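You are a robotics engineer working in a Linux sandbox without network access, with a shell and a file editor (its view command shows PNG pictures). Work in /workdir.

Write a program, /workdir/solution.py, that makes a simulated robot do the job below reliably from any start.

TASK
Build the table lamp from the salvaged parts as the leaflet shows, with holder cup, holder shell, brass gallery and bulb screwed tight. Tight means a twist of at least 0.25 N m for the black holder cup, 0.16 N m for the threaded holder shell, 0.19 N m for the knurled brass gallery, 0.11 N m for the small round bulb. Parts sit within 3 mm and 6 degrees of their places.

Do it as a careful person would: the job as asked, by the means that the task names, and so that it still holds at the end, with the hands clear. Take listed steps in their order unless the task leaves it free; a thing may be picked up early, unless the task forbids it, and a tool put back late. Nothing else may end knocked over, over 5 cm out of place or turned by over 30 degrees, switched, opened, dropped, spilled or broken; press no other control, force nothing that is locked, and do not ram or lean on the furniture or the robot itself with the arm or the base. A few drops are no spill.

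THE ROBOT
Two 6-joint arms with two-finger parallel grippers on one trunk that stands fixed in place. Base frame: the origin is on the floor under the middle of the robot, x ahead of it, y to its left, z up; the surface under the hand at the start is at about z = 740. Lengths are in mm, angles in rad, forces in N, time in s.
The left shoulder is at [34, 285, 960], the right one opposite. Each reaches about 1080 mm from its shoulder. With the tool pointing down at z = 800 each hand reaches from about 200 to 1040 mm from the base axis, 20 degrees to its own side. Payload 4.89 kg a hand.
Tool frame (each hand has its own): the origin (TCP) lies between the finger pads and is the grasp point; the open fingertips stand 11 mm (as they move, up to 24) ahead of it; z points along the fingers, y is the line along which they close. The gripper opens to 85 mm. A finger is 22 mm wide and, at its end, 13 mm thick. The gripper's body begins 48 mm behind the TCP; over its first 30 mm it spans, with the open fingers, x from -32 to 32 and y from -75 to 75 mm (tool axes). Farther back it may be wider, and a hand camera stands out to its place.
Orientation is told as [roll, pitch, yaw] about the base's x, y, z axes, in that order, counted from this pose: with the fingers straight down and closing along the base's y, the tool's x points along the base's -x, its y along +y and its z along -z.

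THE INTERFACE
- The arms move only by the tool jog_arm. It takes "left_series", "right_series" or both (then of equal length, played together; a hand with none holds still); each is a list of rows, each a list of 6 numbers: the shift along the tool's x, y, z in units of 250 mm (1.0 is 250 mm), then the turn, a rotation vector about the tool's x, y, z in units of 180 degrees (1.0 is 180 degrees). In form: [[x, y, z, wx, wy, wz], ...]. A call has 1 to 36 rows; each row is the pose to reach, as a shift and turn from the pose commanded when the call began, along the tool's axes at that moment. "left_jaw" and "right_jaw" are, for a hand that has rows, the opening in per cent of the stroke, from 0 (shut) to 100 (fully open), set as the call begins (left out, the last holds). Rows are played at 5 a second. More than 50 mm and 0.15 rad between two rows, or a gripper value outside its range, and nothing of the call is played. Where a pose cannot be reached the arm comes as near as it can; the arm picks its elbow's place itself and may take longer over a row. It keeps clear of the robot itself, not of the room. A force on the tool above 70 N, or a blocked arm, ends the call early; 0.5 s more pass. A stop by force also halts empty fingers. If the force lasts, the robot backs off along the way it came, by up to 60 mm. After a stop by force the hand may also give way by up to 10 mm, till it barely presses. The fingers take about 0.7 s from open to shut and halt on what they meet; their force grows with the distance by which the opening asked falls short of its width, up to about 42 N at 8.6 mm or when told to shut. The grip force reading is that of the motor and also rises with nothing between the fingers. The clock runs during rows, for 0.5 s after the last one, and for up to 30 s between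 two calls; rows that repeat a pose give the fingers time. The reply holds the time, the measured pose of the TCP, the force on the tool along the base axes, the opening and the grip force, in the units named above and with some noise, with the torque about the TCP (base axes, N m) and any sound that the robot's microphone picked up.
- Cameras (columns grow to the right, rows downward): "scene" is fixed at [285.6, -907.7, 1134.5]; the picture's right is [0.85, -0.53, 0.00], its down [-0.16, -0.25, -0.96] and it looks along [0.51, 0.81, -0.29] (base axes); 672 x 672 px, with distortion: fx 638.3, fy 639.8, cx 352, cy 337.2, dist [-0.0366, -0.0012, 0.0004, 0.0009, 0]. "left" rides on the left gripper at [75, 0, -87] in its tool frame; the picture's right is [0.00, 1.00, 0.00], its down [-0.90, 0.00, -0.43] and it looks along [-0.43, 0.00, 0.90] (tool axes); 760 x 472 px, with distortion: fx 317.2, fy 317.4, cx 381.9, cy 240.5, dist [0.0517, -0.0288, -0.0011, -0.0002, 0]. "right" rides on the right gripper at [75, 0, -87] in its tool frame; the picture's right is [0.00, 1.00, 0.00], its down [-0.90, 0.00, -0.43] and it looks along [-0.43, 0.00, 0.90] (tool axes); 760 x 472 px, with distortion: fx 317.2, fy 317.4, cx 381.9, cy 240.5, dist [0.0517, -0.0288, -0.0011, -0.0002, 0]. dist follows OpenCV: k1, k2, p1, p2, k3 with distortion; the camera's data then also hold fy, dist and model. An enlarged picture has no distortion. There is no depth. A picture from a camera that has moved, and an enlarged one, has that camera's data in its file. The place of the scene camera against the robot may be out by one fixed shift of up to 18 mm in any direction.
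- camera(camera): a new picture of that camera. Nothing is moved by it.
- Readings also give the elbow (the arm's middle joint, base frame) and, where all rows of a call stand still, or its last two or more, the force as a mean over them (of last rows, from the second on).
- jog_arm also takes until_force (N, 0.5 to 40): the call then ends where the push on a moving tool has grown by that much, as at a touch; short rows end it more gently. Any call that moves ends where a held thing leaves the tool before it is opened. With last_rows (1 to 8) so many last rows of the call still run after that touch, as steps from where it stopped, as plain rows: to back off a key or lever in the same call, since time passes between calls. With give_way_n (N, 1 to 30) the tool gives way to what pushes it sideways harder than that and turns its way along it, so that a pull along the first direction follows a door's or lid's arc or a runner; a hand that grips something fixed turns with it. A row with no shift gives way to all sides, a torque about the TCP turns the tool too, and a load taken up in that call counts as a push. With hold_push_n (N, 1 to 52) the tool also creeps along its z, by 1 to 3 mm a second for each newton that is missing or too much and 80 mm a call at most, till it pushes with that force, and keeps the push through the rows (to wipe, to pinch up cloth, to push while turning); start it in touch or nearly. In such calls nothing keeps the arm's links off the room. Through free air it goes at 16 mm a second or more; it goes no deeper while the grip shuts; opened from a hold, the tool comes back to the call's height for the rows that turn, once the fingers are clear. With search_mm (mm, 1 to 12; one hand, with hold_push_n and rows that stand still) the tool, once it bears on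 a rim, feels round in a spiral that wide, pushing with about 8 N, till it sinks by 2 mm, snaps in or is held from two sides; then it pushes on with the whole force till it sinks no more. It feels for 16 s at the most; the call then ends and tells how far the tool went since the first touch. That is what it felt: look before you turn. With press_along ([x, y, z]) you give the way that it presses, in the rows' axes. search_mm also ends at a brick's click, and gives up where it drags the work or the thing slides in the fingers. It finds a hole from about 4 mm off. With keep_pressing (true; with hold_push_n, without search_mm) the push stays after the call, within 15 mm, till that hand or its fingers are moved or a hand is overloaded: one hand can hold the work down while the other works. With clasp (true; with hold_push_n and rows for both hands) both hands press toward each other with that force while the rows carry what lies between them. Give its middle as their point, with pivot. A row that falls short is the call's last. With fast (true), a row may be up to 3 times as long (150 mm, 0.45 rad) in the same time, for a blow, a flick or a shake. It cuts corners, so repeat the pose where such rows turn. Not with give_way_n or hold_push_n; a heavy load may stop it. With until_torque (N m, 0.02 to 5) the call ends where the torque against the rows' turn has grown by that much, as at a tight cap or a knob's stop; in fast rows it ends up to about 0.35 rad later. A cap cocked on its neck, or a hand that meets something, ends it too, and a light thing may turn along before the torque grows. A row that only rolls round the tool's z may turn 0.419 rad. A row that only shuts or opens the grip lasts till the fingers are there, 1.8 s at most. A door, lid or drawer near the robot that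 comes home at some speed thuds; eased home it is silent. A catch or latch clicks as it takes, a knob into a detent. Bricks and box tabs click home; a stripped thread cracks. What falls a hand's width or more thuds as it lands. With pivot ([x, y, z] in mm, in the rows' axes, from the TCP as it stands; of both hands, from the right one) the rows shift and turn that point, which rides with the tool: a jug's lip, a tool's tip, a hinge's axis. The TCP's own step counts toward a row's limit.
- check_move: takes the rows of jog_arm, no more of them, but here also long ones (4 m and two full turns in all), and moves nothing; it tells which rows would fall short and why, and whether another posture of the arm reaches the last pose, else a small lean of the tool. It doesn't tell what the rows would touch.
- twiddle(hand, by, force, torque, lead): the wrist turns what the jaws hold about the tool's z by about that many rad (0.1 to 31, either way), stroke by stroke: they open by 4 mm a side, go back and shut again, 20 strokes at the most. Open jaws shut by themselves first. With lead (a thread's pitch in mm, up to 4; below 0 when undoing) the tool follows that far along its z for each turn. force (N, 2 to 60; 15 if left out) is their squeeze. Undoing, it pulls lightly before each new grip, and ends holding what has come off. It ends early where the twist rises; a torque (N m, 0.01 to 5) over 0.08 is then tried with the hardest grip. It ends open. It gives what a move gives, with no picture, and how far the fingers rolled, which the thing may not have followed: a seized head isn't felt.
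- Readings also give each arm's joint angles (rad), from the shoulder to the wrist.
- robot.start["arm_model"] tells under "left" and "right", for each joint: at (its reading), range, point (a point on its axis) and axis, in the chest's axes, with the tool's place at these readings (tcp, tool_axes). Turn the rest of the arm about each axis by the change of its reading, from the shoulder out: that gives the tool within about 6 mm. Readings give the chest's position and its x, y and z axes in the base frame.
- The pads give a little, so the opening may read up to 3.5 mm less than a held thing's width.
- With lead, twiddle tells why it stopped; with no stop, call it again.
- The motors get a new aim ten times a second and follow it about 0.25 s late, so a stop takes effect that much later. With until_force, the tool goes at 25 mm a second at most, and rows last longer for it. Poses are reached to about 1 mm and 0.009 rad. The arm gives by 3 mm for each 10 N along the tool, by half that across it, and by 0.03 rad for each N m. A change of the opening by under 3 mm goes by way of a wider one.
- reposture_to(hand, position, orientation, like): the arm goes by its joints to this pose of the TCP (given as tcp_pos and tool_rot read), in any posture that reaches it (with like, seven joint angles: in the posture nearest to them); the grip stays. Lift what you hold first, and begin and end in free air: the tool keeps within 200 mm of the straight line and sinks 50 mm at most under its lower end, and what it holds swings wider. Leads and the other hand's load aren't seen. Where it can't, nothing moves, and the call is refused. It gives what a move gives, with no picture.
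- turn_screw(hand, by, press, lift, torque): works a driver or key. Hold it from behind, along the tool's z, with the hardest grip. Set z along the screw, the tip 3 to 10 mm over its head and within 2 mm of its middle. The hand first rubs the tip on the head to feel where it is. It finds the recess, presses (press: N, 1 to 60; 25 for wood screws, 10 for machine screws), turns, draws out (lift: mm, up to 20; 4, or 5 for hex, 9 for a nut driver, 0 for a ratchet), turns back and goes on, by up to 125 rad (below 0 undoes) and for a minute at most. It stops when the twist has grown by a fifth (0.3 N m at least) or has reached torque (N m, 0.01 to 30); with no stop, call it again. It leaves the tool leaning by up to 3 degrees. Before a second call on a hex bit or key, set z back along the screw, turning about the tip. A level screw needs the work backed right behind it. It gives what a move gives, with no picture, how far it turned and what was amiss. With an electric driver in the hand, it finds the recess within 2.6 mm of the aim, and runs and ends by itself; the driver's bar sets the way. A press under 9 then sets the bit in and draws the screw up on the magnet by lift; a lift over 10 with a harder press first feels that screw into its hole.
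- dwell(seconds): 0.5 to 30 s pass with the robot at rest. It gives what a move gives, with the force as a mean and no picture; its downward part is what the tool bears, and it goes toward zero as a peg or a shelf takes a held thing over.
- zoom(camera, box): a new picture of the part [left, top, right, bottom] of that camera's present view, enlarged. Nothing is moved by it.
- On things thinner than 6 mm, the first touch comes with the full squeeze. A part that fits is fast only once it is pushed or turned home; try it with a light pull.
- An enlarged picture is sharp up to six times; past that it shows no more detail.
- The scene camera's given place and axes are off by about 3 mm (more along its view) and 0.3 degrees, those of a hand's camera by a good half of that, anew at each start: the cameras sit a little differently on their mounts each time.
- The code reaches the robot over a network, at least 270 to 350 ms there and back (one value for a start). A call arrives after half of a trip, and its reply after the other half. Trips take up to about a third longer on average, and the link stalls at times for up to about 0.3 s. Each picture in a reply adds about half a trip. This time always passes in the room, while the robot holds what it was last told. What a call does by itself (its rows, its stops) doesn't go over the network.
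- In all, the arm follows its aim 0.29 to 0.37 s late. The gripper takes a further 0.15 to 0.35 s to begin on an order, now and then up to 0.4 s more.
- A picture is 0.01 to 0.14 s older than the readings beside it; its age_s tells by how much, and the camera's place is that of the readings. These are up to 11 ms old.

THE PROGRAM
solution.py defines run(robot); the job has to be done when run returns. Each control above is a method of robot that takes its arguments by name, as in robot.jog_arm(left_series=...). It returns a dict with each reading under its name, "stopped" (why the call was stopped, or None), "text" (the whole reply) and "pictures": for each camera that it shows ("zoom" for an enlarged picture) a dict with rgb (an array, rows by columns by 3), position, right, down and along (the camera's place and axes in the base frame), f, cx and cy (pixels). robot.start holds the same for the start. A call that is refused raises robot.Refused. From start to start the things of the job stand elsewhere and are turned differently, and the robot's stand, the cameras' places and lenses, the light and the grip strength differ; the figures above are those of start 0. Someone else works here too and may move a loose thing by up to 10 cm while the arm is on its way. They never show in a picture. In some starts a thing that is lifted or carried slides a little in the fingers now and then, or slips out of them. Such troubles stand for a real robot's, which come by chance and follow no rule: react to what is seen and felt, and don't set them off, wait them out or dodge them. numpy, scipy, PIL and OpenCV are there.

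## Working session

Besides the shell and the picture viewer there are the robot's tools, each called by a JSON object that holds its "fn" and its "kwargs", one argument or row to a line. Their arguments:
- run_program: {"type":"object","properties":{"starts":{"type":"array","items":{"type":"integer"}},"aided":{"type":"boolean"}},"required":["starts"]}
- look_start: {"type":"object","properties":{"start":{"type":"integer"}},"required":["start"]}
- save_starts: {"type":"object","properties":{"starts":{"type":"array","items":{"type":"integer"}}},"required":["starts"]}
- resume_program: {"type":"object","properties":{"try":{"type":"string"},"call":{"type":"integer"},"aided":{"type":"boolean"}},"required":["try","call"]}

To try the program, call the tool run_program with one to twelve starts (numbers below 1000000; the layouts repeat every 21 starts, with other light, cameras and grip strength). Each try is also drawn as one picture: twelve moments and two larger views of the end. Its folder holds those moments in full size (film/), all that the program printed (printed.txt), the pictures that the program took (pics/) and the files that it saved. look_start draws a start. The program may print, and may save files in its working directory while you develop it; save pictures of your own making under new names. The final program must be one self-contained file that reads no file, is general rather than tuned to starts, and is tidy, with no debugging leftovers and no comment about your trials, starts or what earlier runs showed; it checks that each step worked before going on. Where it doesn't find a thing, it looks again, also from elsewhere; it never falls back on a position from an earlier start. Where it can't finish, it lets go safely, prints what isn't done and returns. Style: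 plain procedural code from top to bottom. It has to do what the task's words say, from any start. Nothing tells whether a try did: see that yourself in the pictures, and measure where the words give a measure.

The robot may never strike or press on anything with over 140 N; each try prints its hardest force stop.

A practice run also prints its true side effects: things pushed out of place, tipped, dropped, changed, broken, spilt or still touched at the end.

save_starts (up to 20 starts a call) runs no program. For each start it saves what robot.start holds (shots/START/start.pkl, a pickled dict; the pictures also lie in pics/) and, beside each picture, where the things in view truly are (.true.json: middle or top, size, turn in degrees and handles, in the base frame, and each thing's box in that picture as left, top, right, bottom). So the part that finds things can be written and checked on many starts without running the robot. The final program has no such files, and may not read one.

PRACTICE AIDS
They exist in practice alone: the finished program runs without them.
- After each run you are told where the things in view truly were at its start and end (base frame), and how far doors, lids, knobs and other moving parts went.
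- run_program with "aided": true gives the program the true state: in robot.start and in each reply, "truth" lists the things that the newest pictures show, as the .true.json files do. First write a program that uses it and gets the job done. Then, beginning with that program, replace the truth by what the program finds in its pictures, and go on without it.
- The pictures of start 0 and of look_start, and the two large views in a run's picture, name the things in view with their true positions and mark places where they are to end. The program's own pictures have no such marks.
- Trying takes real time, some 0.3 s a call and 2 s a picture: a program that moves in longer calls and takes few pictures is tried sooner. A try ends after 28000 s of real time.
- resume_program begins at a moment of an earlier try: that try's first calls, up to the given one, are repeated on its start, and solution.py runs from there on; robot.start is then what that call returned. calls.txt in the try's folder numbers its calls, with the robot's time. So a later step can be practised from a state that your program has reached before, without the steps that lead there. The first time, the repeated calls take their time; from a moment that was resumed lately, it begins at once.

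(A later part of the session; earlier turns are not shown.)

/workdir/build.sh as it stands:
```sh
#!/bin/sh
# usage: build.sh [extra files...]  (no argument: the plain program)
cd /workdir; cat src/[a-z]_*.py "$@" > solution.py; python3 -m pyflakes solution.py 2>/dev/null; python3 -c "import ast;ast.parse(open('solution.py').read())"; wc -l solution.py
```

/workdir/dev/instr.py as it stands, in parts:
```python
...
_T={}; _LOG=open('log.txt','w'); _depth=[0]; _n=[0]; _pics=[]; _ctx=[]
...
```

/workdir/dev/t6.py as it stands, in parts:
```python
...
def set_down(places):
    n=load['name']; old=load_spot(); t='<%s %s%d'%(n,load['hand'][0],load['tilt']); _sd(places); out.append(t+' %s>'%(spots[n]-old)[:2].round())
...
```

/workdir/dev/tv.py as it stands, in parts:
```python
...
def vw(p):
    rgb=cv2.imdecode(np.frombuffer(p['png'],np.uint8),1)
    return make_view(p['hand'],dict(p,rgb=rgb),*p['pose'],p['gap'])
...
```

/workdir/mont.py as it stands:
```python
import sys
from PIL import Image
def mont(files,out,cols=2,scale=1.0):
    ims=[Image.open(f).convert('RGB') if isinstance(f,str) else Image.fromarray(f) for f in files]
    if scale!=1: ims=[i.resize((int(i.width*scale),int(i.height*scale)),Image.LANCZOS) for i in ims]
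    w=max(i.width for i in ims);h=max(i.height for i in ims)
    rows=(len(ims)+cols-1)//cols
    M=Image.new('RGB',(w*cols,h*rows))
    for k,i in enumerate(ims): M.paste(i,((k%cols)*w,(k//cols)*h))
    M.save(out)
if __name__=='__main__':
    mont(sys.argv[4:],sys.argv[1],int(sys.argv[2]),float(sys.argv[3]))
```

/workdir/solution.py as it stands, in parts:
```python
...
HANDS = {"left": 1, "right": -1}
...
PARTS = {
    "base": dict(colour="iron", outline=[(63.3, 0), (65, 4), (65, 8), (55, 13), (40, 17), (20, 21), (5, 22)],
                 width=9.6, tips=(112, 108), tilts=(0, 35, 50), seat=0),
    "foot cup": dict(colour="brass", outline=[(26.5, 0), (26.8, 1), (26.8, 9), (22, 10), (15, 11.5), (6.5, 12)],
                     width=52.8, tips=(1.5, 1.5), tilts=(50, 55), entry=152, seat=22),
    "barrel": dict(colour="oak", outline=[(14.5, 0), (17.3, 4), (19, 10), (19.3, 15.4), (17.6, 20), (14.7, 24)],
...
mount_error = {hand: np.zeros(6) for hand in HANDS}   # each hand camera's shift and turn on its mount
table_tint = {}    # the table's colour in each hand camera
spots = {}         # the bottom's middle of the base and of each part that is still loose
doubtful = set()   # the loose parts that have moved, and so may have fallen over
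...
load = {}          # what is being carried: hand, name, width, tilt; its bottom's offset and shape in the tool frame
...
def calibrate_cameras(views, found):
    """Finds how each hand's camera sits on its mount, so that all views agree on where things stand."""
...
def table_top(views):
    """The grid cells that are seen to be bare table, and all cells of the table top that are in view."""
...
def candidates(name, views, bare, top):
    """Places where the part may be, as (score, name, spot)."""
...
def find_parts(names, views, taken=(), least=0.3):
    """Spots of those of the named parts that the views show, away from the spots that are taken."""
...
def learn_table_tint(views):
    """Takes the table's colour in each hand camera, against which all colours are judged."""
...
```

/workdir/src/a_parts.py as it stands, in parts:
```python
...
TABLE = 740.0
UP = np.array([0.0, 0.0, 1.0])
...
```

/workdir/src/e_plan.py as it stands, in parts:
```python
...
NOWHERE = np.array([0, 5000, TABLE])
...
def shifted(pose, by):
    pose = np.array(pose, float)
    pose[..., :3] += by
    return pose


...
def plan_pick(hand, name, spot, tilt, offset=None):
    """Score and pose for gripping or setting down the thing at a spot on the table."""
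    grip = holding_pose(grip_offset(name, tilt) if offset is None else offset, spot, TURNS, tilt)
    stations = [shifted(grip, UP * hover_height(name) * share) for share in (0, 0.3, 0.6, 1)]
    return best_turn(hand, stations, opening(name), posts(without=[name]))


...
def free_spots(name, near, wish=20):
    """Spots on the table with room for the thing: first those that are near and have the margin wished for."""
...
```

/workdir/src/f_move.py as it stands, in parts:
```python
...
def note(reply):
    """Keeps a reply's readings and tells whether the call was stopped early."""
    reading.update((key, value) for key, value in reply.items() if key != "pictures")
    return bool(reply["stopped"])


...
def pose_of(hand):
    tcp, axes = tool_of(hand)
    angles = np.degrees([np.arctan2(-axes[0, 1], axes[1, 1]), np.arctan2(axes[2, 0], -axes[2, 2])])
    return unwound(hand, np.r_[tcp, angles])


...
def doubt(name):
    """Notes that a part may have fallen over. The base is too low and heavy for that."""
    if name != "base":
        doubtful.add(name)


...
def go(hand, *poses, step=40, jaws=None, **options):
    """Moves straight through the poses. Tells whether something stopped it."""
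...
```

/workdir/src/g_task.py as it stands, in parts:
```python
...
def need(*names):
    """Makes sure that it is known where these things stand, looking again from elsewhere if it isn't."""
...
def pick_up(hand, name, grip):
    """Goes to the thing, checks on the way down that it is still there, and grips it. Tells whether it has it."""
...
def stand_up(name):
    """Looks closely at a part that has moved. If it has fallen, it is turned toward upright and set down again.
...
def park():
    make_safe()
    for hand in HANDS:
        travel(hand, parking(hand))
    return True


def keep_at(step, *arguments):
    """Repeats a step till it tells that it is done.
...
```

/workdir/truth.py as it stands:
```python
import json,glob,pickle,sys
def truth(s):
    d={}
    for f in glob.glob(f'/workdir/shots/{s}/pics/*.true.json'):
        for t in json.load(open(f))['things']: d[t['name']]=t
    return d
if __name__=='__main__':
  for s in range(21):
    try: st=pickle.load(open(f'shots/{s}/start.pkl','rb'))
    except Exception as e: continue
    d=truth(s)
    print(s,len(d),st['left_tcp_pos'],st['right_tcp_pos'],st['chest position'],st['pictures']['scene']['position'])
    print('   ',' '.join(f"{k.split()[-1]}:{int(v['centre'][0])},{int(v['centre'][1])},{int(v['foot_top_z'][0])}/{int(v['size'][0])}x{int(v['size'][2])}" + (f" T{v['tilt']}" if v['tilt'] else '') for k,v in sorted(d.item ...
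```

```bash
cd /workdir && cat src/d_kin.py src/e_plan.py src/f_move.py
```

```text
# ---------------------------------------------------------------- reach and clearance

SHOULDER_Z, UPPER_ARM, FOREARM, ARM_OFFSET, WRIST_LINK, HAND_LENGTH = 960, 425, 392, 134, 100, 242
ROLL_LIMIT = 168
CAMERA = np.array([75.0, 0.0, -87.0])
CAMERA_AXES = np.array([[0, 1, 0], [-0.903, 0, -0.43], [-0.43, 0, 0.903]])


def tool_axes(pose):
    """The tool's axes as columns, for one pose or many."""
    turn, tilt = np.radians(pose[..., 3]), np.radians(pose[..., 4])
    side = np.stack([-np.sin(turn), np.cos(turn), 0 * turn], -1)
    ahead = np.stack([-np.cos(turn) * np.sin(tilt), -np.sin(turn) * np.sin(tilt), -np.cos(tilt)], -1)
    return np.stack([np.cross(side, ahead), side, ahead], -1)


def shoulder(hand):
    return np.array([60.0, 420.0 * HANDS[hand], SHOULDER_Z])


def arm_at(hand, poses):
    """For each pose: the reach to spare, the last joint's roll, and points along wrist and forearm."""
    axes = tool_axes(poses)
    wrist = poses[..., :3] - HAND_LENGTH * axes[..., 2]
    out = wrist - shoulder(hand)
    heading = np.arctan2(out[..., 1], out[..., 0]) + HANDS[hand] * np.arcsin(
        ARM_OFFSET / np.maximum(np.hypot(out[..., 0], out[..., 1]), ARM_OFFSET))
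    across = np.stack([-np.sin(heading), np.cos(heading), 0 * heading], -1)
    link = np.cross(axes[..., 2], across)
    link /= np.linalg.norm(link, axis=-1, keepdims=True)
    knuckle = wrist - WRIST_LINK * link
    joint = knuckle + HANDS[hand] * ARM_OFFSET * across
    span = np.linalg.norm(joint - shoulder(hand), axis=-1, keepdims=True)
    along = (joint - shoulder(hand)) / span
    bend = np.arccos(np.clip((span ** 2 + FOREARM ** 2 - UPPER_ARM ** 2) / (2 * span * FOREARM), -1, 1))
    to_elbow = np.sin(bend) * np.cross(along, across) - np.cos(bend) * along
    roll = np.degrees(np.arctan2(-(axes[..., 1] * link).sum(-1), -(axes[..., 0] * link).sum(-1)))
    points = [knuckle + 50 * link, knuckle - 15 * link]
    points += [knuckle + (joint - knuckle) * way for way in (0.3, 0.6, 0.9, 1.1)]
    points += [joint + way * to_elbow for way in (70, 140, 210)]
    return np.minimum(UPPER_ARM + FOREARM - span[..., 0], span[..., 0] - 230), roll, np.stack(points, -2)


def hand_balls(gap):
    """Balls [x, y, z, radius] in the tool frame that make up fingers, gripper and camera."""
    tip = fingertip(gap)
    balls = [(0, 0, -84, 36), (0, 0, -125, 45), (0, 0, -170, 42), (0, 0, -215, 44), (0, 0, -255, 46),
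             (84, 0, -106, 22), (55, 0, -122, 14), (-48, 0, -125, 22)]
    for side in (-1, 1):
        balls += [(x, side * (gap / 2 + 6.5), tip - back, 6.5) for x in (-5, 5) for back in (6.5, 18, 30)]
        balls += [(0, side * (gap / 2 + 14), tip - 46, 14), (0, side * (gap / 4 + 37), -62, 18)]
    return np.array(balls)


def clearance(hand, poses, gap, posts, carried=np.zeros((0, 3))):
    """The least distance from hand, arm and carried points (tool frame) to the posts, for each pose.

    Posts are upright cylinders [x, y, radius, top]. The table counts for all but fingers and load.
    It is -100 where a pose is out of reach or too near the other arm.
    """
    balls = np.vstack([hand_balls(gap), np.c_[carried, np.full(len(carried), 3)]])
    spare, roll, arm = arm_at(hand, poses)
    centres = np.concatenate([poses[:, None, :3] + balls[:, :3] @ tool_axes(poses).transpose(0, 2, 1), arm], 1)
    sizes = np.r_[balls[:, 3], np.full(arm.shape[1], 56)]
    beside = cdist(centres[..., :2].reshape(-1, 2), posts[:, :2]).reshape(*centres.shape[:2], -1) - posts[:, 2]
    distance = np.hypot(np.maximum(beside, 0), np.maximum(centres[..., 2:] - posts[:, 3], 0)).min(2, initial=200)
    distance = np.minimum(distance, np.where(sizes > 10, centres[..., 2] - TABLE, 200))
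    allowed = (spare > 6) & (abs(roll) < ROLL_LIMIT) & (HANDS[hand] * centres[..., 1].T > -370).all(0)
    return np.where(allowed, (distance - sizes).min(1), -100)


# ---------------------------------------------------------------- planning

TURNS = np.arange(-180, 180, 10)
NOWHERE = np.array([0, 5000, TABLE])


def unwound(hand, poses):
    """The same poses, their azimuths counted the way the last joint has to get there."""
    out = poses[..., :2] - shoulder(hand)[:2]
    near = np.degrees(np.arctan2(out[..., 1], out[..., 0])) + arm_at(hand, poses)[1]
    poses = np.array(poses, float)
    poses[..., 3] = near + (poses[..., 3] - near + 180) % 360 - 180
    return poses


def shifted(pose, by):
    pose = np.array(pose, float)
    pose[..., :3] += by
    return pose


def grip_offset(name, tilt):
    """Where the part's bottom is in the tool frame when it is held as planned."""
    part = PARTS[name]
    corner = np.array([-11.0 if tilt else 0.0, 0.0, fingertip(part["width"])])
    return corner - part["tips"][bool(tilt)] * UP @ tool_axes(np.array([0, 0, 0, 0, tilt]))


def holding_pose(offset, bottom, turn, tilt):
    """The pose, or one for each turn, that puts the point at offset in the tool frame on bottom."""
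    pose = np.stack(np.broadcast_arrays(0.0, 0.0, 0.0, turn, tilt), -1)
    return shifted(pose, bottom - tool_axes(pose) @ offset)


def backward(pose):
    """The level direction from the fingers to the wrist; none for an upright hand."""
    turn = np.radians(pose[..., 3])
    return np.stack([np.cos(turn), np.sin(turn), 0 * turn], -1) * (pose[..., 4:] > 10)


def grip_width(name, by_ends=False):
    return height(name) if by_ends else PARTS[name]["width"]


def opening(name, by_ends=False):
    return min(grip_width(name, by_ends) + 18, 85)


def hover_height(name):
    """How far over its grip the hand looks at a part."""
    return max(100, full_height(name) + 35) - PARTS[name]["tips"][0]


def stacked():
    """The parts that are on the lamp, or may be because it isn't known where else they are."""
    return [name for name in list(PARTS)[1:] if name not in spots and name != load.get("name")]


def top_on_lamp(name):
    return PARTS[name]["seat"] + height(name) + 8


def lamp_top():
    return max([ROD_TOP] + [top_on_lamp(name) for name in stacked()])


def posts(without=()):
    """All that stands on the table as upright cylinders [x, y, radius, top]."""
    found = [(*spot[:2], footprint(name), TABLE + (2 * extent(name) if name in doubtful else height(name)))
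             for name, spot in spots.items() if name not in ("base", *without)]
    if "base" in spots and "base" not in without:
        steps = [(size, top + 2) for size, top in PARTS["base"]["outline"]] + [(5, ROD_TOP)]
        steps += [(radius(name), top_on_lamp(name)) for name in stacked()]
        found += [(*spots["base"][:2], size, TABLE + top) for size, top in steps]
    return np.array(found + clutter).reshape(-1, 4)


def best_turn(hand, stations, gap, obstacles, cost=None):
    """Of poses for each turn at several stations: the roomiest turn's score and its pose at the first."""
    near = obstacles[np.linalg.norm(obstacles[:, :2] - stations[0][0, :2], axis=1) < 520]
    room = np.min([clearance(hand, poses, gap, near) for poses in stations], 0)
    spare = np.min([arm_at(hand, poses)[0] for poses in stations], 0)
    poses = unwound(hand, stations[0])
    cost = 0.02 * abs(poses[:, 3] - pose_of(hand)[3]) if cost is None else cost
    score = np.where(room > 3, np.minimum(room, 25) + 0.4 * np.minimum(spare, 30) - cost, -np.inf)
    return score.max(), poses[score.argmax()]


def plan_pick(hand, name, spot, tilt, offset=None):
    """Score and pose for gripping or setting down the thing at a spot on the table."""
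    grip = holding_pose(grip_offset(name, tilt) if offset is None else offset, spot, TURNS, tilt)
    stations = [shifted(grip, UP * hover_height(name) * share) for share in (0, 0.3, 0.6, 1)]
    return best_turn(hand, stations, opening(name), posts(without=[name]))


def plan_low_grip(name, point, turns, best_tilt, cost=None, by_ends=False):
    """Score, hand and pose for gripping a fallen part at a point with the ends of the fingers."""
    plans, tips = [], UP * (fingertip(grip_width(name, by_ends)) - 6)
    for tilt in range(-45, 51, 5):
        lowest = point[2] - 6 * np.cos(np.radians(tilt)) - 11 * np.sin(np.radians(abs(tilt)))
        grip = holding_pose(tips, point + UP * max(TABLE + 2 - lowest, 0), turns, tilt)
        for hand in HANDS:
            stations = [shifted(grip, UP * rise) for rise in (0, 30, 70)]
            score, pose = best_turn(hand, stations, opening(name, by_ends), posts(without=[name]), cost)
            plans.append((score - abs(tilt - best_tilt), hand, pose))
    return max(plans, key=lambda plan: plan[0])


def plan_righting(name, spot, lean):
    """The plan for gripping a fallen part across its axis, leaning toward its top as far as there is room."""
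    axis, part = axis_of(spot), PARTS[name]
    turns = np.arange(-180, 180, 5)
    askew = abs(turns) * np.sin(np.radians(lean))
    turns, askew = turns[askew < 16] + np.degrees(np.arctan2(-axis[1], -axis[0])), askew[askew < 16]
    return plan_low_grip(name, spot[:3] + axis * (part["tips"][1] + 12), turns, 55 - lean, 1.5 * askew)


def plan_end_grip(name, spot):
    """The plan for gripping a part that lies on its side by its two ends."""
    axis = axis_of(spot)
    turns = np.degrees(np.arctan2(axis[1], axis[0])) + np.array([-90, 90])
    return plan_low_grip(name, spot[:3] + axis * [1, 1, 0] * height(name) / 2, turns, 0, by_ends=True)


def plan_place(hand, name, lamp, tilt):
    """Score and final pose for setting the part on a lamp standing there."""
    part = PARTS[name]
    home = holding_pose(grip_offset(name, tilt), lamp + UP * part["seat"], TURNS, tilt)
    over = shifted(home, UP * (part["entry"] - part["seat"] + 20))
    stations = [home, shifted(home, 45 * backward(home)), (home + over) / 2, over, shifted(over, 110 * backward(over))]
    return best_turn(hand, stations, opening(name), posts(without=[name, "base"]))


def plan_screwing(name, lamp):
    """The margin (mm) and the hand that best reaches the part on the lamp, upright and all the way round."""
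    grip = holding_pose(grip_offset(name, 0), lamp + UP * PARTS[name]["rest"], TURNS, 0)
    over = shifted(grip, UP * (height(name) - PARTS[name]["tips"][0] + 12))
    margins = []
    for hand in HANDS:
        room = np.sort(clearance(hand, grip, opening(name), posts(without=[name, "base"])))[3]
        margins.append((min(room, arm_at(hand, over)[0].min() - 6), hand))
    return max(margins)


def lamp_in_reach(margin):
    """Tells whether all threaded parts can be turned where the lamp stands."""
    return all(plan_screwing(name, spots["base"])[0] > margin for name in PARTS if "turns" in PARTS[name])


def plan_transfer(name, lamp):
    """The score, hand and grip pose with which the part is best taken to a lamp standing there."""
    plans = []
    for hand in HANDS:
        for rank, tilt in enumerate(PARTS[name]["tilts"]):
            pick, grip = plan_pick(hand, name, spots[name], tilt)
            if pick > -np.inf:
                plans.append((min(pick, plan_place(hand, name, lamp, tilt)[0]) - 6 * rank, hand, grip))
    return max(plans, key=lambda plan: plan[0], default=(-np.inf, None, None))


def prospect(name):
    """The score for taking the part to the lamp in its turn, when the parts before it are on."""
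    known = dict(spots)
    for other in list(PARTS)[1:list(PARTS).index(name)]:
        spots.pop(other, None)
    score = plan_transfer(name, spots["base"])[0]
    spots.update(known)
    return score


def free_spots(name, near, wish=20):
    """Spots on the table with room for the thing: first those that are near and have the margin wished for."""
    places, room = GRID[::5, ::5].reshape(-1, 2), table_room[::5, ::5].ravel() + 10
    for other, spot in spots.items():
        if other != name:
            room = np.minimum(room, np.linalg.norm(places - spot[:2], axis=1) - footprint(other))
    margin = room - footprint(name)
    cost = np.linalg.norm(places - near[:2], axis=1) + 4 * np.maximum(wish - margin, 0)
    return [np.r_[places[k], TABLE] for k in np.argsort(cost) if margin[k] > 20]


def supposing(changes, test):
    """What test() gives if things stood at other spots."""
    known = dict(spots)
    spots.update(changes)
    answer = test()
    spots.update(known)
    return answer


def plan_shift(name, suits):
    """Hand, grip pose and the nearest new spot for a part such that suits() holds; None if there is none."""
    picks = [(*plan_pick(hand, name, spots[name], tilt), hand) for hand in HANDS for tilt in (0, 35, 50)]
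    picks = sorted((pick for pick in picks if pick[0] > -np.inf), key=lambda pick: 0.2 * pick[1][4] - pick[0])
    for spot in free_spots(name, spots[name])[:400 if picks else 0]:
        if supposing({name: spot}, suits):
            for _, grip, hand in picks:
                if plan_pick(hand, name, spot, grip[4])[0] > 12:
                    return hand, grip, spot
    return None


def in_the_way(goal):
    """What the base comes too near when it slides straight to goal: loose parts by name, all else as "other"."""
    line = np.linspace(spots["base"], goal, 12)
    rooms = {name: np.linalg.norm(line - spots[name], axis=1) - footprint(name) for name in spots if name != "base"}
    rooms["other"] = ndimage.map_coordinates(table_room, ((line[:, :2] - GRID[0, 0]) / CELL).T, order=1) + 10
    return [name for name, room in rooms.items() if room.min() < min(room[0] - 1, radius("base") + 15)]


def plan_slide(suits):
    """Hand, grip pose and goal for sliding the lamp so that suits() holds; None if there is none.

    The goal is near and has few loose parts in the way.
    """
    start = spots["base"]
    goals = [np.r_[place, TABLE] for place in GRID[::4, ::4].reshape(-1, 2)]
    ways = [(goal, in_the_way(goal)) for goal in goals if 10 < np.linalg.norm(goal - start) < 220]
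    for goal, things in sorted(ways, key=lambda way: np.linalg.norm(way[0] - start) + 120 * len(way[1])):
        if "other" in things or not supposing({**dict.fromkeys(things, NOWHERE), "base": goal}, suits):
            continue
        for tilt in PARTS["base"]["tilts"]:
            grip = holding_pose(grip_offset("base", tilt), start, TURNS, tilt)
            stations = [shifted(grip, (goal - start) * share + UP * rise)
                        for share in (0, 0.5, 1) for rise in (0, hover_height("base"))]
            plans = [(*best_turn(hand, stations, opening("base"), posts(without=["base", *things])), hand)
                     for hand in HANDS]
            score, pose, hand = max(plans, key=lambda plan: plan[0])
            if score > 12:
                return hand, pose, goal
    return None


# ---------------------------------------------------------------- moving

def note(reply):
    """Keeps a reply's readings and tells whether the call was stopped early."""
    reading.update((key, value) for key, value in reply.items() if key != "pictures")
    return bool(reply["stopped"])


def tool_of(hand):
    """The measured TCP and tool axes."""
    axes = Rotation.from_euler("xyz", reading[hand + "_tool_rot"]).as_matrix() * [-1, 1, -1]
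    return np.array(reading[hand + "_tcp_pos"], float), axes


def pose_of(hand):
    tcp, axes = tool_of(hand)
    angles = np.degrees([np.arctan2(-axes[0, 1], axes[1, 1]), np.arctan2(axes[2, 0], -axes[2, 2])])
    return unwound(hand, np.r_[tcp, angles])


def gap_of(hand):
    return reading[hand + "_finger_gap"]


def doubt(name):
    """Notes that a part may have fallen over. The base is too low and heavy for that."""
    if name != "base":
        doubtful.add(name)


def jog(hand, rows, jaws=None, **options):
    """Plays rows on one hand, with the jaws set to that many mm. Tells whether it was stopped early."""
    if jaws is not None:
        options[hand + "_jaw"] = float(np.clip(jaws / 0.85, 0, 100))
    stopped = note(robot.jog_arm(**{hand + "_series": np.asarray(rows, float).tolist()}, **options))
    if load.get("hand") == hand and gap_of(hand) < 0.75 * load["width"]:
        name = load["name"]
        load.clear()
        doubt(name)
        raise RuntimeError("the %s slipped out of the fingers" % name)
    return stopped


def set_jaws(hand, gap):
    jog(hand, np.zeros((1, 6)), jaws=gap)


def steps_through(poses, step=40):
    """Poses along straight lines through the given ones, each within one row of the one before."""
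    path = []
    for start, end in zip(poses, poses[1:]):
        count = int(np.ceil(max(np.linalg.norm((end - start)[:3]) / step, np.linalg.norm((end - start)[3:]) / 7, 1)))
        path += [start + (end - start) * k / count for k in range(1, count + 1)]


def go(hand, *poses, step=40, jaws=None, **options):
    """Moves straight through the poses. Tells whether something stopped it."""
    path = steps_through([pose_of(hand), *poses], step)
    for first in range(0, len(path), 20):
        tcp, axes = tool_of(hand)
        part = np.vstack([steps_through([pose_of(hand), path[first]], 1.1 * step), path[first + 1:first + 20]])
        turns = Rotation.from_matrix(axes.T @ tool_axes(part)).as_rotvec()
        stopped = jog(hand, np.c_[(part[:, :3] - tcp) @ axes / 250, turns / np.pi], jaws=jaws, **options)
        if stopped or np.linalg.norm(tool_of(hand)[0] - part[-1, :3]) > 20:
            return True
    return False


def settle(hand, pose, within=0.5):
    """Goes to a pose nearby and corrects till the readings agree with it."""
    for _ in range(5):
        off = pose_of(hand) - pose
        if np.linalg.norm(off[:2]) < within and abs(off[2]) < 1.5 * within and abs(off[3:]).max() < 0.5:
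            return
        go(hand, pose)


def raised(hand, pose, level):
    """The pose at this level or higher, drawn toward the shoulder as far as the reach demands."""
    pose = shifted(pose, UP * max(level - pose[2], 0))
    inward = (shoulder(hand) - pose[:3]) * [1, 1, 0]
    for _ in range(30):
        if arm_at(hand, pose)[0] < 20:
            pose = shifted(pose, 10 * inward / np.linalg.norm(inward))
    return unwound(hand, pose)


def routes(hand, start, goal, levels):
    """Ways up, across and down at each level: straight, and by a place near the robot where it can turn."""
    for level in levels:
        up, down = raised(hand, start, level), raised(hand, goal, level)
        hub = np.r_[720, (up[1] + down[1]) / 2 * 0.6 + 120 * HANDS[hand], max(up[2], down[2])]
        yield [up, down, goal]
        for tilt in (goal[4], 0):
            yield [up, np.r_[hub, (up[3] + down[3]) / 2, tilt], down, goal]
            yield [up, *(unwound(hand, np.r_[hub, np.clip(end[3], -130, 130), tilt]) for end in (up, down)), down, goal]


def travel(hand, goal, jaws=85, low=False):
    """Moves up, over everything and gently down to the goal, with the other arm out of the way."""
    other = next(name for name in HANDS if name != hand)
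    if np.linalg.norm(pose_of(other)[:3] - parking(other)[:3]) > 30 and np.any(goal != parking(hand)):
        travel(other, parking(other))
    start, goal, carried = pose_of(hand), unwound(hand, goal), np.zeros((0, 3))
    levels = TABLE + np.r_[[35, 75, 125] * low, lamp_top() + np.array([60, 25, 110])]
    if load.get("hand") == hand:
        carried, jaws = load["offset"] + load["shape"][::5], None
        levels = levels + np.linalg.norm(carried, axis=1).max() - 25
    gap, obstacles = max(gap_of(hand), jaws or 0), posts()
    enough = min(15, clearance(hand, np.array([start, goal]), gap, obstacles, carried).min() - 3)
    most_room, best = -np.inf, None
    for route in routes(hand, start, goal, levels):
        room = clearance(hand, steps_through([start, *route], 20), gap, obstacles, carried).min()
        if room > most_room:
            most_room, best = room, route
        if room >= max(enough, 0):
            break
    if most_room < min(enough, 0) or arm_at(hand, goal)[0] < 0:
        raise RuntimeError("there is no clear way for the %s arm" % hand)
    if go(hand, *best[:-1], jaws=jaws) or go(hand, goal, until_force=8):
        raise RuntimeError("the %s arm was stopped on its way: %s" % (hand, reading["stopped"]))


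def parking(hand):
    return np.array([480, 480 * HANDS[hand], 1100, 0, 0], float)


def look(hand, point=None, half_width=None):
    """A new view from the hand's camera: all of it, or enlarged to half_width (mm) around a point."""
    tcp, axes = tool_of(hand)
    if point is None:
        picture = robot.camera(camera=hand)["pictures"][hand]
    else:
        lens = robot.start["pictures"][hand]
        size = np.array(lens["rgb"].shape[1::-1])
        x, y, depth = CAMERA_AXES @ ((point - tcp) @ axes - CAMERA)
        half = np.clip(lens["f"] * half_width / depth / size[1], 0.09, 0.5) * size
        middle = np.clip(lens["f"] * np.array([x, y]) / depth + [lens["cx"], lens["cy"]], half, size - half)
        box = np.r_[middle - half, middle + half].astype(int).tolist()
        picture = robot.zoom(camera=hand, box=box)["pictures"]["zoom"]
    return make_view(hand, picture, tcp, axes, gap_of(hand))
```

```bash
cd /workdir && cat dev/instr.py dev/tv.py dev/e13.py dev/e14.py dev/e15.py dev/sub.py dev/ends.py; ls runs/035_start628 runs/034_start625
```

```text
# ======== development instrumentation ========
import pickle as _pk, time as _time, traceback as _tb
np.set_printoptions(precision=1, suppress=True, linewidth=250)
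_NAMES={'cast iron lamp base':'base','brass foot cup':'foot cup','turned oak barrel':'barrel','brown reel insulator':'reel','white porcelain disc':'disc','green glazed ball':'ball','brass neck sleeve':'sleeve','black holder cup':'holder cup','porcelain holder insert':'insert','threaded holder shell':'shell','knurled brass gallery':'gallery','small round bulb':'bulb','cream glass shade':'shade'}
_T={}; _LOG=open('log.txt','w'); _depth=[0]; _n=[0]; _pics=[]; _ctx=[]
def _log(*a): print('%6.1f'%reading.get('time_s',0),' '*_depth[0],*a,file=_LOG,flush=True)
def _tspot(t):
    c=np.array(t['centre'][:2]+[t['foot_top_z'][0]],float)
    if 'base' in t['name']: a=np.radians(t['yaw']+90); c[:2]-=2*np.array([np.cos(a),np.sin(a)])
    return c
def _truth(r):
    for t in r.get('truth',[]):
        n=_NAMES.get(t['name'],t['name']); new=dict(t,spot=_tspot(t)); old=_T.get(n); _T[n]=new
        if old is not None and (np.linalg.norm(old['spot']-new['spot'])>1.5 or abs(old['tilt']-new['tilt'])>1 or (n=='base' and abs(old['yaw']-new['yaw'])>2)):
            rel=''
            for h in HANDS:
                if np.linalg.norm(tool_of(h)[0]-new['centre'])<70 and gap_of(h)<80: rel=' inhand %s'%((np.array(new['centre'])-tool_of(h)[0])@tool_of(h)[1])
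            _log('      T',n,new['spot'],'tilt',new['tilt'],'yaw',new['yaw'],rel)
class _R:
    def __init__(s,r): s.r=r; s.start=r.start; s.Refused=r.Refused
    def __getattr__(s,k):
        f=getattr(s.r,k)
        def call(**a):
            r=f(**a); _n[0]+=1
            if k in('camera','zoom'):
                h=a['camera']; p=r['pictures']['zoom' if k=='zoom' else h]; _log('    #%d'%_n[0],k,h,'pic',len(_pics)); _truth(r)
                if h in HANDS: _pics.append(dict({x:y for x,y in p.items() if x!='rgb'},png=cv2.imencode('.jpg',p['rgb'],[1,97,cv2.IMWRITE_JPEG_SAMPLING_FACTOR,0x111111])[1].tobytes(),hand=h,pose=tool_of(h),gap=gap_of(h),T={n:(t['spot'],t['tilt']) for n,t in _T.items()},ctx=list(_ctx),spots=dict(spots),built=list(built),load=dict(load),time=reading['time_s']))
            elif 'time_s' in r:
                reading.update((x,y) for x,y in r.items() if x!='pictures')
                h=a.get('hand') or ('left' if 'left_series' in a else 'right')
                o=' '.join('%s=%s'%(x[:11],round(y,2)) for x,y in a.items() if isinstance(y,(int,float)))
                snd=' '.join(str(y) for x,y in r.items() if 'sound' in x or 'hear' in x or 'since' in x)
                _log('    #%d'%_n[0],h[0],len(a.get(h+'_series',[])),o,pose_of(h),'F',np.array(r[h+'_force']),'Tz',r[h+'_torque'][2],'gap',gap_of(h),(r['stopped'] or '')[-60:],snd); _truth(r)
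            return r
        return call
def _short(x):
    if isinstance(x,dict): return '{..}' if 'rgb' in x else '{'+', '.join('%s %s'%(k,_short(v)) for k,v in x.items())+'}'
    if isinstance(x,(list,tuple)): return '('+', '.join(_short(v) for v in x)+')'
    return '%.2f'%x if isinstance(x,float) else str(x)
def _wrap(name):
    f=globals()[name]
    def g(*a,**k):
        if name=='fit_posture' and _ctx[-1][0]=='find_parts':
            return f(*a,**k)
        _log('>',name,_short(a)[:150],_short(k)[:60] if k else '',_short({x:y for x,y in load.items() if x!='shape'}) if name in('put_on','lower_onto_lamp') else ''); _depth[0]+=1; _ctx.append((name,)+tuple(x for x in a if isinstance(x,str)))
        try: r=f(*a,**k)
        except Exception as e:
            if not hasattr(e,'logged'): e.logged=1; _log('EXC',repr(e),'' if isinstance(e,RuntimeError) else _tb.format_exc())
            raise
        finally: _depth[0]-=1; _ctx.pop()
        if r is not None: _log('<',name,_short(r)[:500])
        return r
    globals()[name]=g
for _f in 'survey pick_up put_on measure_load lower_onto_lamp screw_tight still_there fetch let_go find_parts set_down shift slide_lamp plan_slide plan_shift make_way seen_on_lamp make_safe stand_up fit_posture plan_righting close_on plan_end_grip put_on_anew lift_off_lamp'.split():
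    if _f in globals(): _wrap(_f)
_fit=fit_outline
def fit_outline(name,views,spot,*a,**k):
    r=_fit(name,views,spot,*a,**k)
    if not (_ctx and _ctx[-1][0] in('find_parts','fit_posture')): _log('    fit',name,r[0],'moved',r[0]-spot,'share %.2f'%r[1],'ERR %s'%(r[0]-_T[name]['spot']) if name in _T else '')
    return r
_run=run
def run(r):
    t=_time.time()
    try:
        note(r.start); _truth(r.start); _run(_R(r))
    except BaseException as e:
        _log(_tb.format_exc()); print('EXC',repr(e)[:200])
    _pk.dump(dict(pics=_pics,mount=mount_error,tint=table_tint,clutter=clutter),open('dbg.pkl','wb'))
    import resource; print('MB',resource.getrusage(0).ru_maxrss//1024,'built',len(built),'sim %.0f real %.0f'%(reading['time_s'],_time.time()-t))
import sys, pickle, glob, time, numpy as np
sys.path.insert(0,'/workdir')
from mont import mont
from truth import truth
np.set_printoptions(precision=2, suppress=True, linewidth=200)
for f in sorted(glob.glob('/workdir/src/[a-z]_*.py')): exec(compile(open(f).read(),f,'exec'))
if 'mount_error' not in globals():
    mount_error={h:np.zeros(6) for h in HANDS}; table_tint={}
NAMES={'cast iron lamp base':'base','brass foot cup':'foot cup','turned oak barrel':'barrel','brown reel insulator':'reel','white porcelain disc':'disc','green glazed ball':'ball','brass neck sleeve':'sleeve','black holder cup':'holder cup','porcelain holder insert':'insert','threaded holder shell':'shell','knurled brass gallery':'gallery','small round bulb':'bulb','cream glass shade':'shade'}
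def tspot(t):
    c=np.array(t['centre'][:2]+[t['foot_top_z'][0]],float)
    if 'base' in t['name']: a=np.radians(t['yaw']+90); c[:2]-=2*np.array([np.cos(a),np.sin(a)])
    return c
def load_survey(s,keep=(0,1,2,3)):
    P=[p for k,p in enumerate(pickle.load(open(f'/workdir/data/survey_{s}.pkl','rb'))) if k%5 in keep]
    for h in HANDS: mount_error[h]=np.zeros(6)
    V=[make_view(p['hand'],p,*p['pose'],85) for p in P]
    T={NAMES[t['name']]:tspot(t) for p in P for t in p['truth'] if t['name'] in NAMES}
    learn_table_tint(V)
    return V,T
STARTS=(0,2,3,4,5,7,9,12,14,16,17,18)
def overlay(name,v,spot,reach=3,size=230,half=None):
    e=edges(name,v,spot,reach); m=project(v,spot+e['points']); c=(m.max(0)+m.min(0))/2; h=half or (m.max(0)-m.min(0)).max()*.68; k=size/2/h
    im=cv2.warpAffine(v['rgb'].astype(np.float32)/64,np.array([[k,0,size/2-k*c[0]],[0,k,size/2-k*c[1]]]),(size,size),flags=cv2.INTER_CUBIC).clip(0,255).astype(np.uint8)
    for p,q,t in zip(m,e['pixels'],e['trust']):
        cv2.circle(im,tuple(((p-c)*k+size/2).round().astype(int).tolist()),0,(255,0,0),-1)
        if t>.3: cv2.circle(im,tuple(((q-c)*k+size/2).round().astype(int).tolist()),1,(0,255,255),-1)
    return im
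def loadrun(d):
    D=pickle.load(open(d+'/dbg.pkl','rb'))
    mount_error.update(D['mount']); table_tint.update(D['tint'])
    return D
def vw(p):
    rgb=cv2.imdecode(np.frombuffer(p['png'],np.uint8),1)
    return make_view(p['hand'],dict(p,rgb=rgb),*p['pose'],p['gap'])
def draw(name,v,spot,reach=3,scale=.55):
    e=edges(name,v,spot,reach); m=project(v,spot+e['points']); im=cv2.resize((v['rgb']//64).astype(np.uint8),None,fx=scale,fy=scale,interpolation=cv2.INTER_AREA)
    for p,q,t in zip(m,e['pixels'],e['trust']):
        cv2.circle(im,tuple((p*scale).round().astype(int).tolist()),1,(255,0,0),-1)
        if t>.3: cv2.circle(im,tuple((q*scale).round().astype(int).tolist()),1,(0,255,255),-1)
    return im


# ======== experiment: the whole job, with some parts let fall on the way ========
_jog=jog; _plan={}; _rng=np.random.default_rng(0)
def jog(hand, rows, jaws=None, **options):
    rows=np.asarray(rows,float); name=load.get('name'); where=[c[0] for c in _ctx]
    if load.get('hand')==hand and name in _plan and 'put_on' in where and 'lower_onto_lamp' not in where:
        mode=_plan[name]; _plan[name]=mode=(mode[0],mode[1]+1)
        near=np.linalg.norm((load_spot()-spots['base'])[:2]) if 'base' in spots else 999
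        hit=mode[0]=='lift' or mode[0]=='carry' and mode[1]>=2 and len(rows)>3 or mode[0]=='lamp' and near<130 and mode[1]>=3
        if hit:
            del _plan[name]
            k=max(1,int(len(rows)*_rng.uniform(0.5,1.0))) if mode[0]!='carry' else max(1,int(len(rows)*_rng.uniform(0.1,0.9)))
            _jog(hand,rows[:k])
            _log('DROP',name,mode[0],load_spot()); print('drop',name,mode[0])
            step=(rows[min(k,len(rows)-1)]-rows[k-1])*0.5
            note(robot.jog_arm(**{hand+'_series':[(step*i).tolist() for i in (1,2,3)],hand+'_jaw':min(100,(gap_of(hand)+9)/0.85)}))
            return _jog(hand,np.zeros((1,6)),jaws=0)
    return _jog(hand,rows,jaws,**options)
_job=_run
def _exp(r):
    global _rng
    _rng=np.random.default_rng(int(abs(r.start['left_tcp_pos'][0]*1000+r.start['right_force'][0]*10+r.start['pictures']['left']['rgb'].sum())))
    for name in _rng.choice(list(PARTS)[1:],4,replace=False): _plan[str(name)]=(str(_rng.choice(['lift','lift','carry','carry','lamp'])),0)
    _job(r)
_run=_exp


# ======== experiment: slide the lamp, bare and with parts on it, at each tilt ========
def _exp(r):
    global robot
    robot=r; note(r.start); keep_at(need,*PARTS)
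    keep_at(advance,'foot cup'); keep_at(advance,'barrel')
    for tilt in (35,0,50):
        here=spots['base'].copy(); PARTS['base']['tilts']=(tilt,)
        def far(): return np.linalg.norm(spots['base']-here)>55 and spots['base'][0]<850
        def step():
            need('base'); return far() or not slide_lamp(far)
        keep_at(step); look('left'); print(tilt,spots['base']-here,'err',spots['base']-_T['base']['spot'])
    park()
_run=_exp


# ======== experiment: the believed places are wrong, as if things had been moved while the arm was on its way ========
import random as _rnd
_pick=pick_up; _cnt=[0]
def _exp(r):
    global pick_up
    rg=np.random.default_rng(int(r.start['left_tcp_pos'][0]*10))
    def pick(hand,name,grip):
        return _pick(hand,name,grip)
    global plan_transfer
    real_fetch=globals()['fetch']; done=set()
    def fetch_(name):
        # put a wrong belief about a neighbour so that the planned grip would run into it
        if name not in done and name in spots and name not in doubtful and lamp_in_reach(8) and len(done)<4:
            near=sorted((o for o in spots if o!=name and np.linalg.norm(spots[o]-spots[name])<230),key=lambda o:o!='base')
            for o in near:
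                for _ in range(25):
                    a=rg.uniform(0,6.28); fake=spots[o]+rg.uniform(60,100)*np.array([np.cos(a),np.sin(a),0])
                    if any(np.linalg.norm(fake-spots[m])<radius(o)+radius(m)+10 for m in spots if m!=o): continue
                    ok,(score,hand,grip)=supposing({o:fake},lambda:(lamp_in_reach(8),plan_transfer(name,spots['base'])))
                    if ok and score>-np.inf and clearance(hand,grip[None],opening(name),posts(without=[name]))[0]<-14:
                        _log('FAKE',o,spots[o],fake,name,grip); print('wrong belief of',o,'for',name); spots[o]=fake; done.add(name); return real_fetch(name)
        return real_fetch(name)
    globals()['fetch']=fetch_
    _real_run(r)
_real_run=_run; _run=_exp
def sub(p,a,b):
    s=open('/workdir/src/'+p).read(); assert s.count(a)==1,(p,a,s.count(a)); open('/workdir/src/'+p,'w').write(s.replace(a,b))
import sys,glob,cv2,numpy as np
tiles=[]
for d in sys.argv[2:]:
    last=cv2.imread(sorted(glob.glob(d+'/film/*.png'))[-1]); h,w=last.shape[:2]
    t=last[:, (w-h)//2:(w+h)//2]; t=t[int(.2*h):int(.85*h), int(.2*h):int(.85*h)]
    t=cv2.resize(t,(440,440),interpolation=cv2.INTER_CUBIC)
    cv2.putText(t,d[-3:],(4,20),0,0.7,(0,0,255),2); tiles.append(t)
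while len(tiles)%4: tiles.append(0*tiles[0])
cv2.imwrite(sys.argv[1],np.vstack([np.hstack(tiles[i:i+4]) for i in range(0,len(tiles),4)])); print(h,w)
runs/034_start625:
calls.txt
dbg.pkl
film
film.png
log.txt
pics
printed.txt
solution.py

runs/035_start628:
calls.txt
film
film.png
pics
printed.txt
solution.py
```

```bash
cd /workdir && ./build.sh && awk 'length>120' solution.py | wc -l && ls runs/*/dbg.pkl | wc -l && nproc && cat > dev/t22.py <<'E'
exec(open('/workdir/dev/tv.py').read())
import os
for d in sys.argv[1:]:
    D=pickle.load(open(d+'/dbg.pkl','rb'))
    P=[p for p in D['pics'][:10] if p['ctx'] and p['ctx'][0][0]=='survey']
    if len(P)<10: print(d,'no survey'); continue
    for h in HANDS: mount_error[h]=np.zeros(6)
    table_tint.clear(); doubtful.clear(); spots.clear()
    V=[vw(p) for p in P]; T=P[-1]['T']
    learn_table_tint(V); first=None
    for least in (0.2,0.3):
        f=find_parts(list(PARTS),V,least=least); first=first or len(f); calibrate_cameras(V,f)
    f=find_parts(list(PARTS),V)
    tb=table_top(V); c=sorted([g[0] for g in candidates('base',V,*tb)],reverse=True)[:2]
    err={n:np.linalg.norm((f[n]-T[n][0])[:2]) for n in f if n in T}
    print(d[5:],first,len(f),'base %.1f'%err.get('base',-1),np.round(c,2),'worst %.1f %s'%max((e,n) for n,e in err.items()) if err else '',flush=True)
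E
ls -d runs/*/dbg.pkl | sed 's,/dbg.pkl,,' | tail -48 | OMP_NUM_THREADS=1 OPENBLAS_NUM_THREADS=1 timeout 550 xargs -P 4 -n 4 python3 dev/t22.py
```

```text
1380 solution.py
0
76
2
016_start111 13 13 base 0.3 [0.82 0.05] worst 1.1 insert
018_start120 13 13 base 0.6 [0.8  0.05] worst 1.5 shade
018_start124 13 13 base 0.6 [0.81 0.05] worst 1.0 ball
018_start128 13 13 base 0.2 [0.83 0.03] worst 1.8 insert
016_start112 13 13 base 0.6 [0.82] worst 0.8 disc
018_start121 13 13 base 1.2 [0.77] worst 1.8 shade
018_start125 13 13 base 1.2 [0.81 0.04] worst 1.6 reel
018_start129 13 13 base 1.6 [0.86] worst 1.9 shell
016_start113 13 13 base 1.8 [0.83 0.05] worst 2.5 disc
018_start122 13 13 base 0.5 [0.83] worst 1.6 sleeve
018_start126 13 13 base 0.7 [0.82 0.07] worst 1.5 shade
018_start130 13 13 base 0.7 [0.86 0.06] worst 1.3 bulb
017_start111 13 13 base 0.3 [0.83 0.04] worst 1.4 insert
018_start123 13 13 base 0.7 [0.81 0.03] worst 2.1 shade
018_start127 13 13 base 0.1 [0.84 0.03] worst 1.8 shade
018_start131 13 13 base 0.7 [0.87 0.02] worst 1.8 disc
019_start132 13 13 base 0.3 [0.82 0.05] worst 1.3 insert
019_start136 13 13 base 0.2 [0.8  0.03] worst 0.9 bulb
020_start144 13 13 base 0.3 [0.83 0.03] worst 2.0 shade
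020_start140 13 13 base 0.9 [0.86 0.06] worst 0.9 base
019_start133 13 13 base 0.6 [0.8] worst 1.4 insert
```

```bash
cd /workdir && ps aux | grep -c "t22.py" ; ps aux | grep t22 | head; wc -l solution.py; ls dev/t22.py
```

```text
1
agent     7258  0.0  0.0   4320  2620 ?        S    01:01   0:00 grep t22
1380 solution.py
dev/t22.py
```

```bash
cd /workdir && cat > dev/e16.py <<'E'


# ======== experiment: lay parts on their side, then take them by their ends and stand them up ========
_right=plan_righting; _fail=set()
def plan_righting(name,spot,lean):
    if name in _fail and 60<lean<120:
        _fail.discard(name); return -np.inf,None,None
    return _right(name,spot,lean)
def _lay(name):
    need(name)
    if name in doubtful: return True
    picks=[(*plan_pick(h,name,spots[name],50),h) for h in HANDS]
    score,grip,hand=max(picks,key=lambda p:p[0])
    if score==-np.inf: print('no pick',name); return True
    here=spots[name].copy()
    if pick_up(hand,name,grip):
        go(hand,shifted(pose_of(hand),UP*60),step=20)
        load['tilt']=-40
        set_down(free_spots(name,(here+[780,0,TABLE])/2,70)); doubt(name); _fail.add(name)
        return True
def _exp(r):
    global robot
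    robot=r; note(r.start); keep_at(need,*PARTS)
    k=int(abs(r.start['left_tcp_pos'][0]*10))%2
    for name in (['bulb','shell','insert','barrel'],['shade','holder cup','reel','sleeve','bulb'])[k]:
        try:
            keep_at(_lay,name); cnt=[0]
            def step():
                need(name); cnt[0]+=1
                if name in doubtful: stand_up(name)
                return name not in doubtful or cnt[0]>8
            keep_at(step)
            print(name,'steps',cnt[0],'doubtful',name in doubtful,'endgrip tried',name not in _fail,'true tilt',_T[name]['tilt'],'err',spots.get(name,NOWHERE)-_T[name]['spot'])
        except LookupError as e: print(name,'LOOKUP',e,'true tilt',_T[name]['tilt'])
    park()
_run=_exp
E
./build.sh dev/instr.py dev/e16.py
```

```text
1487 solution.py
```

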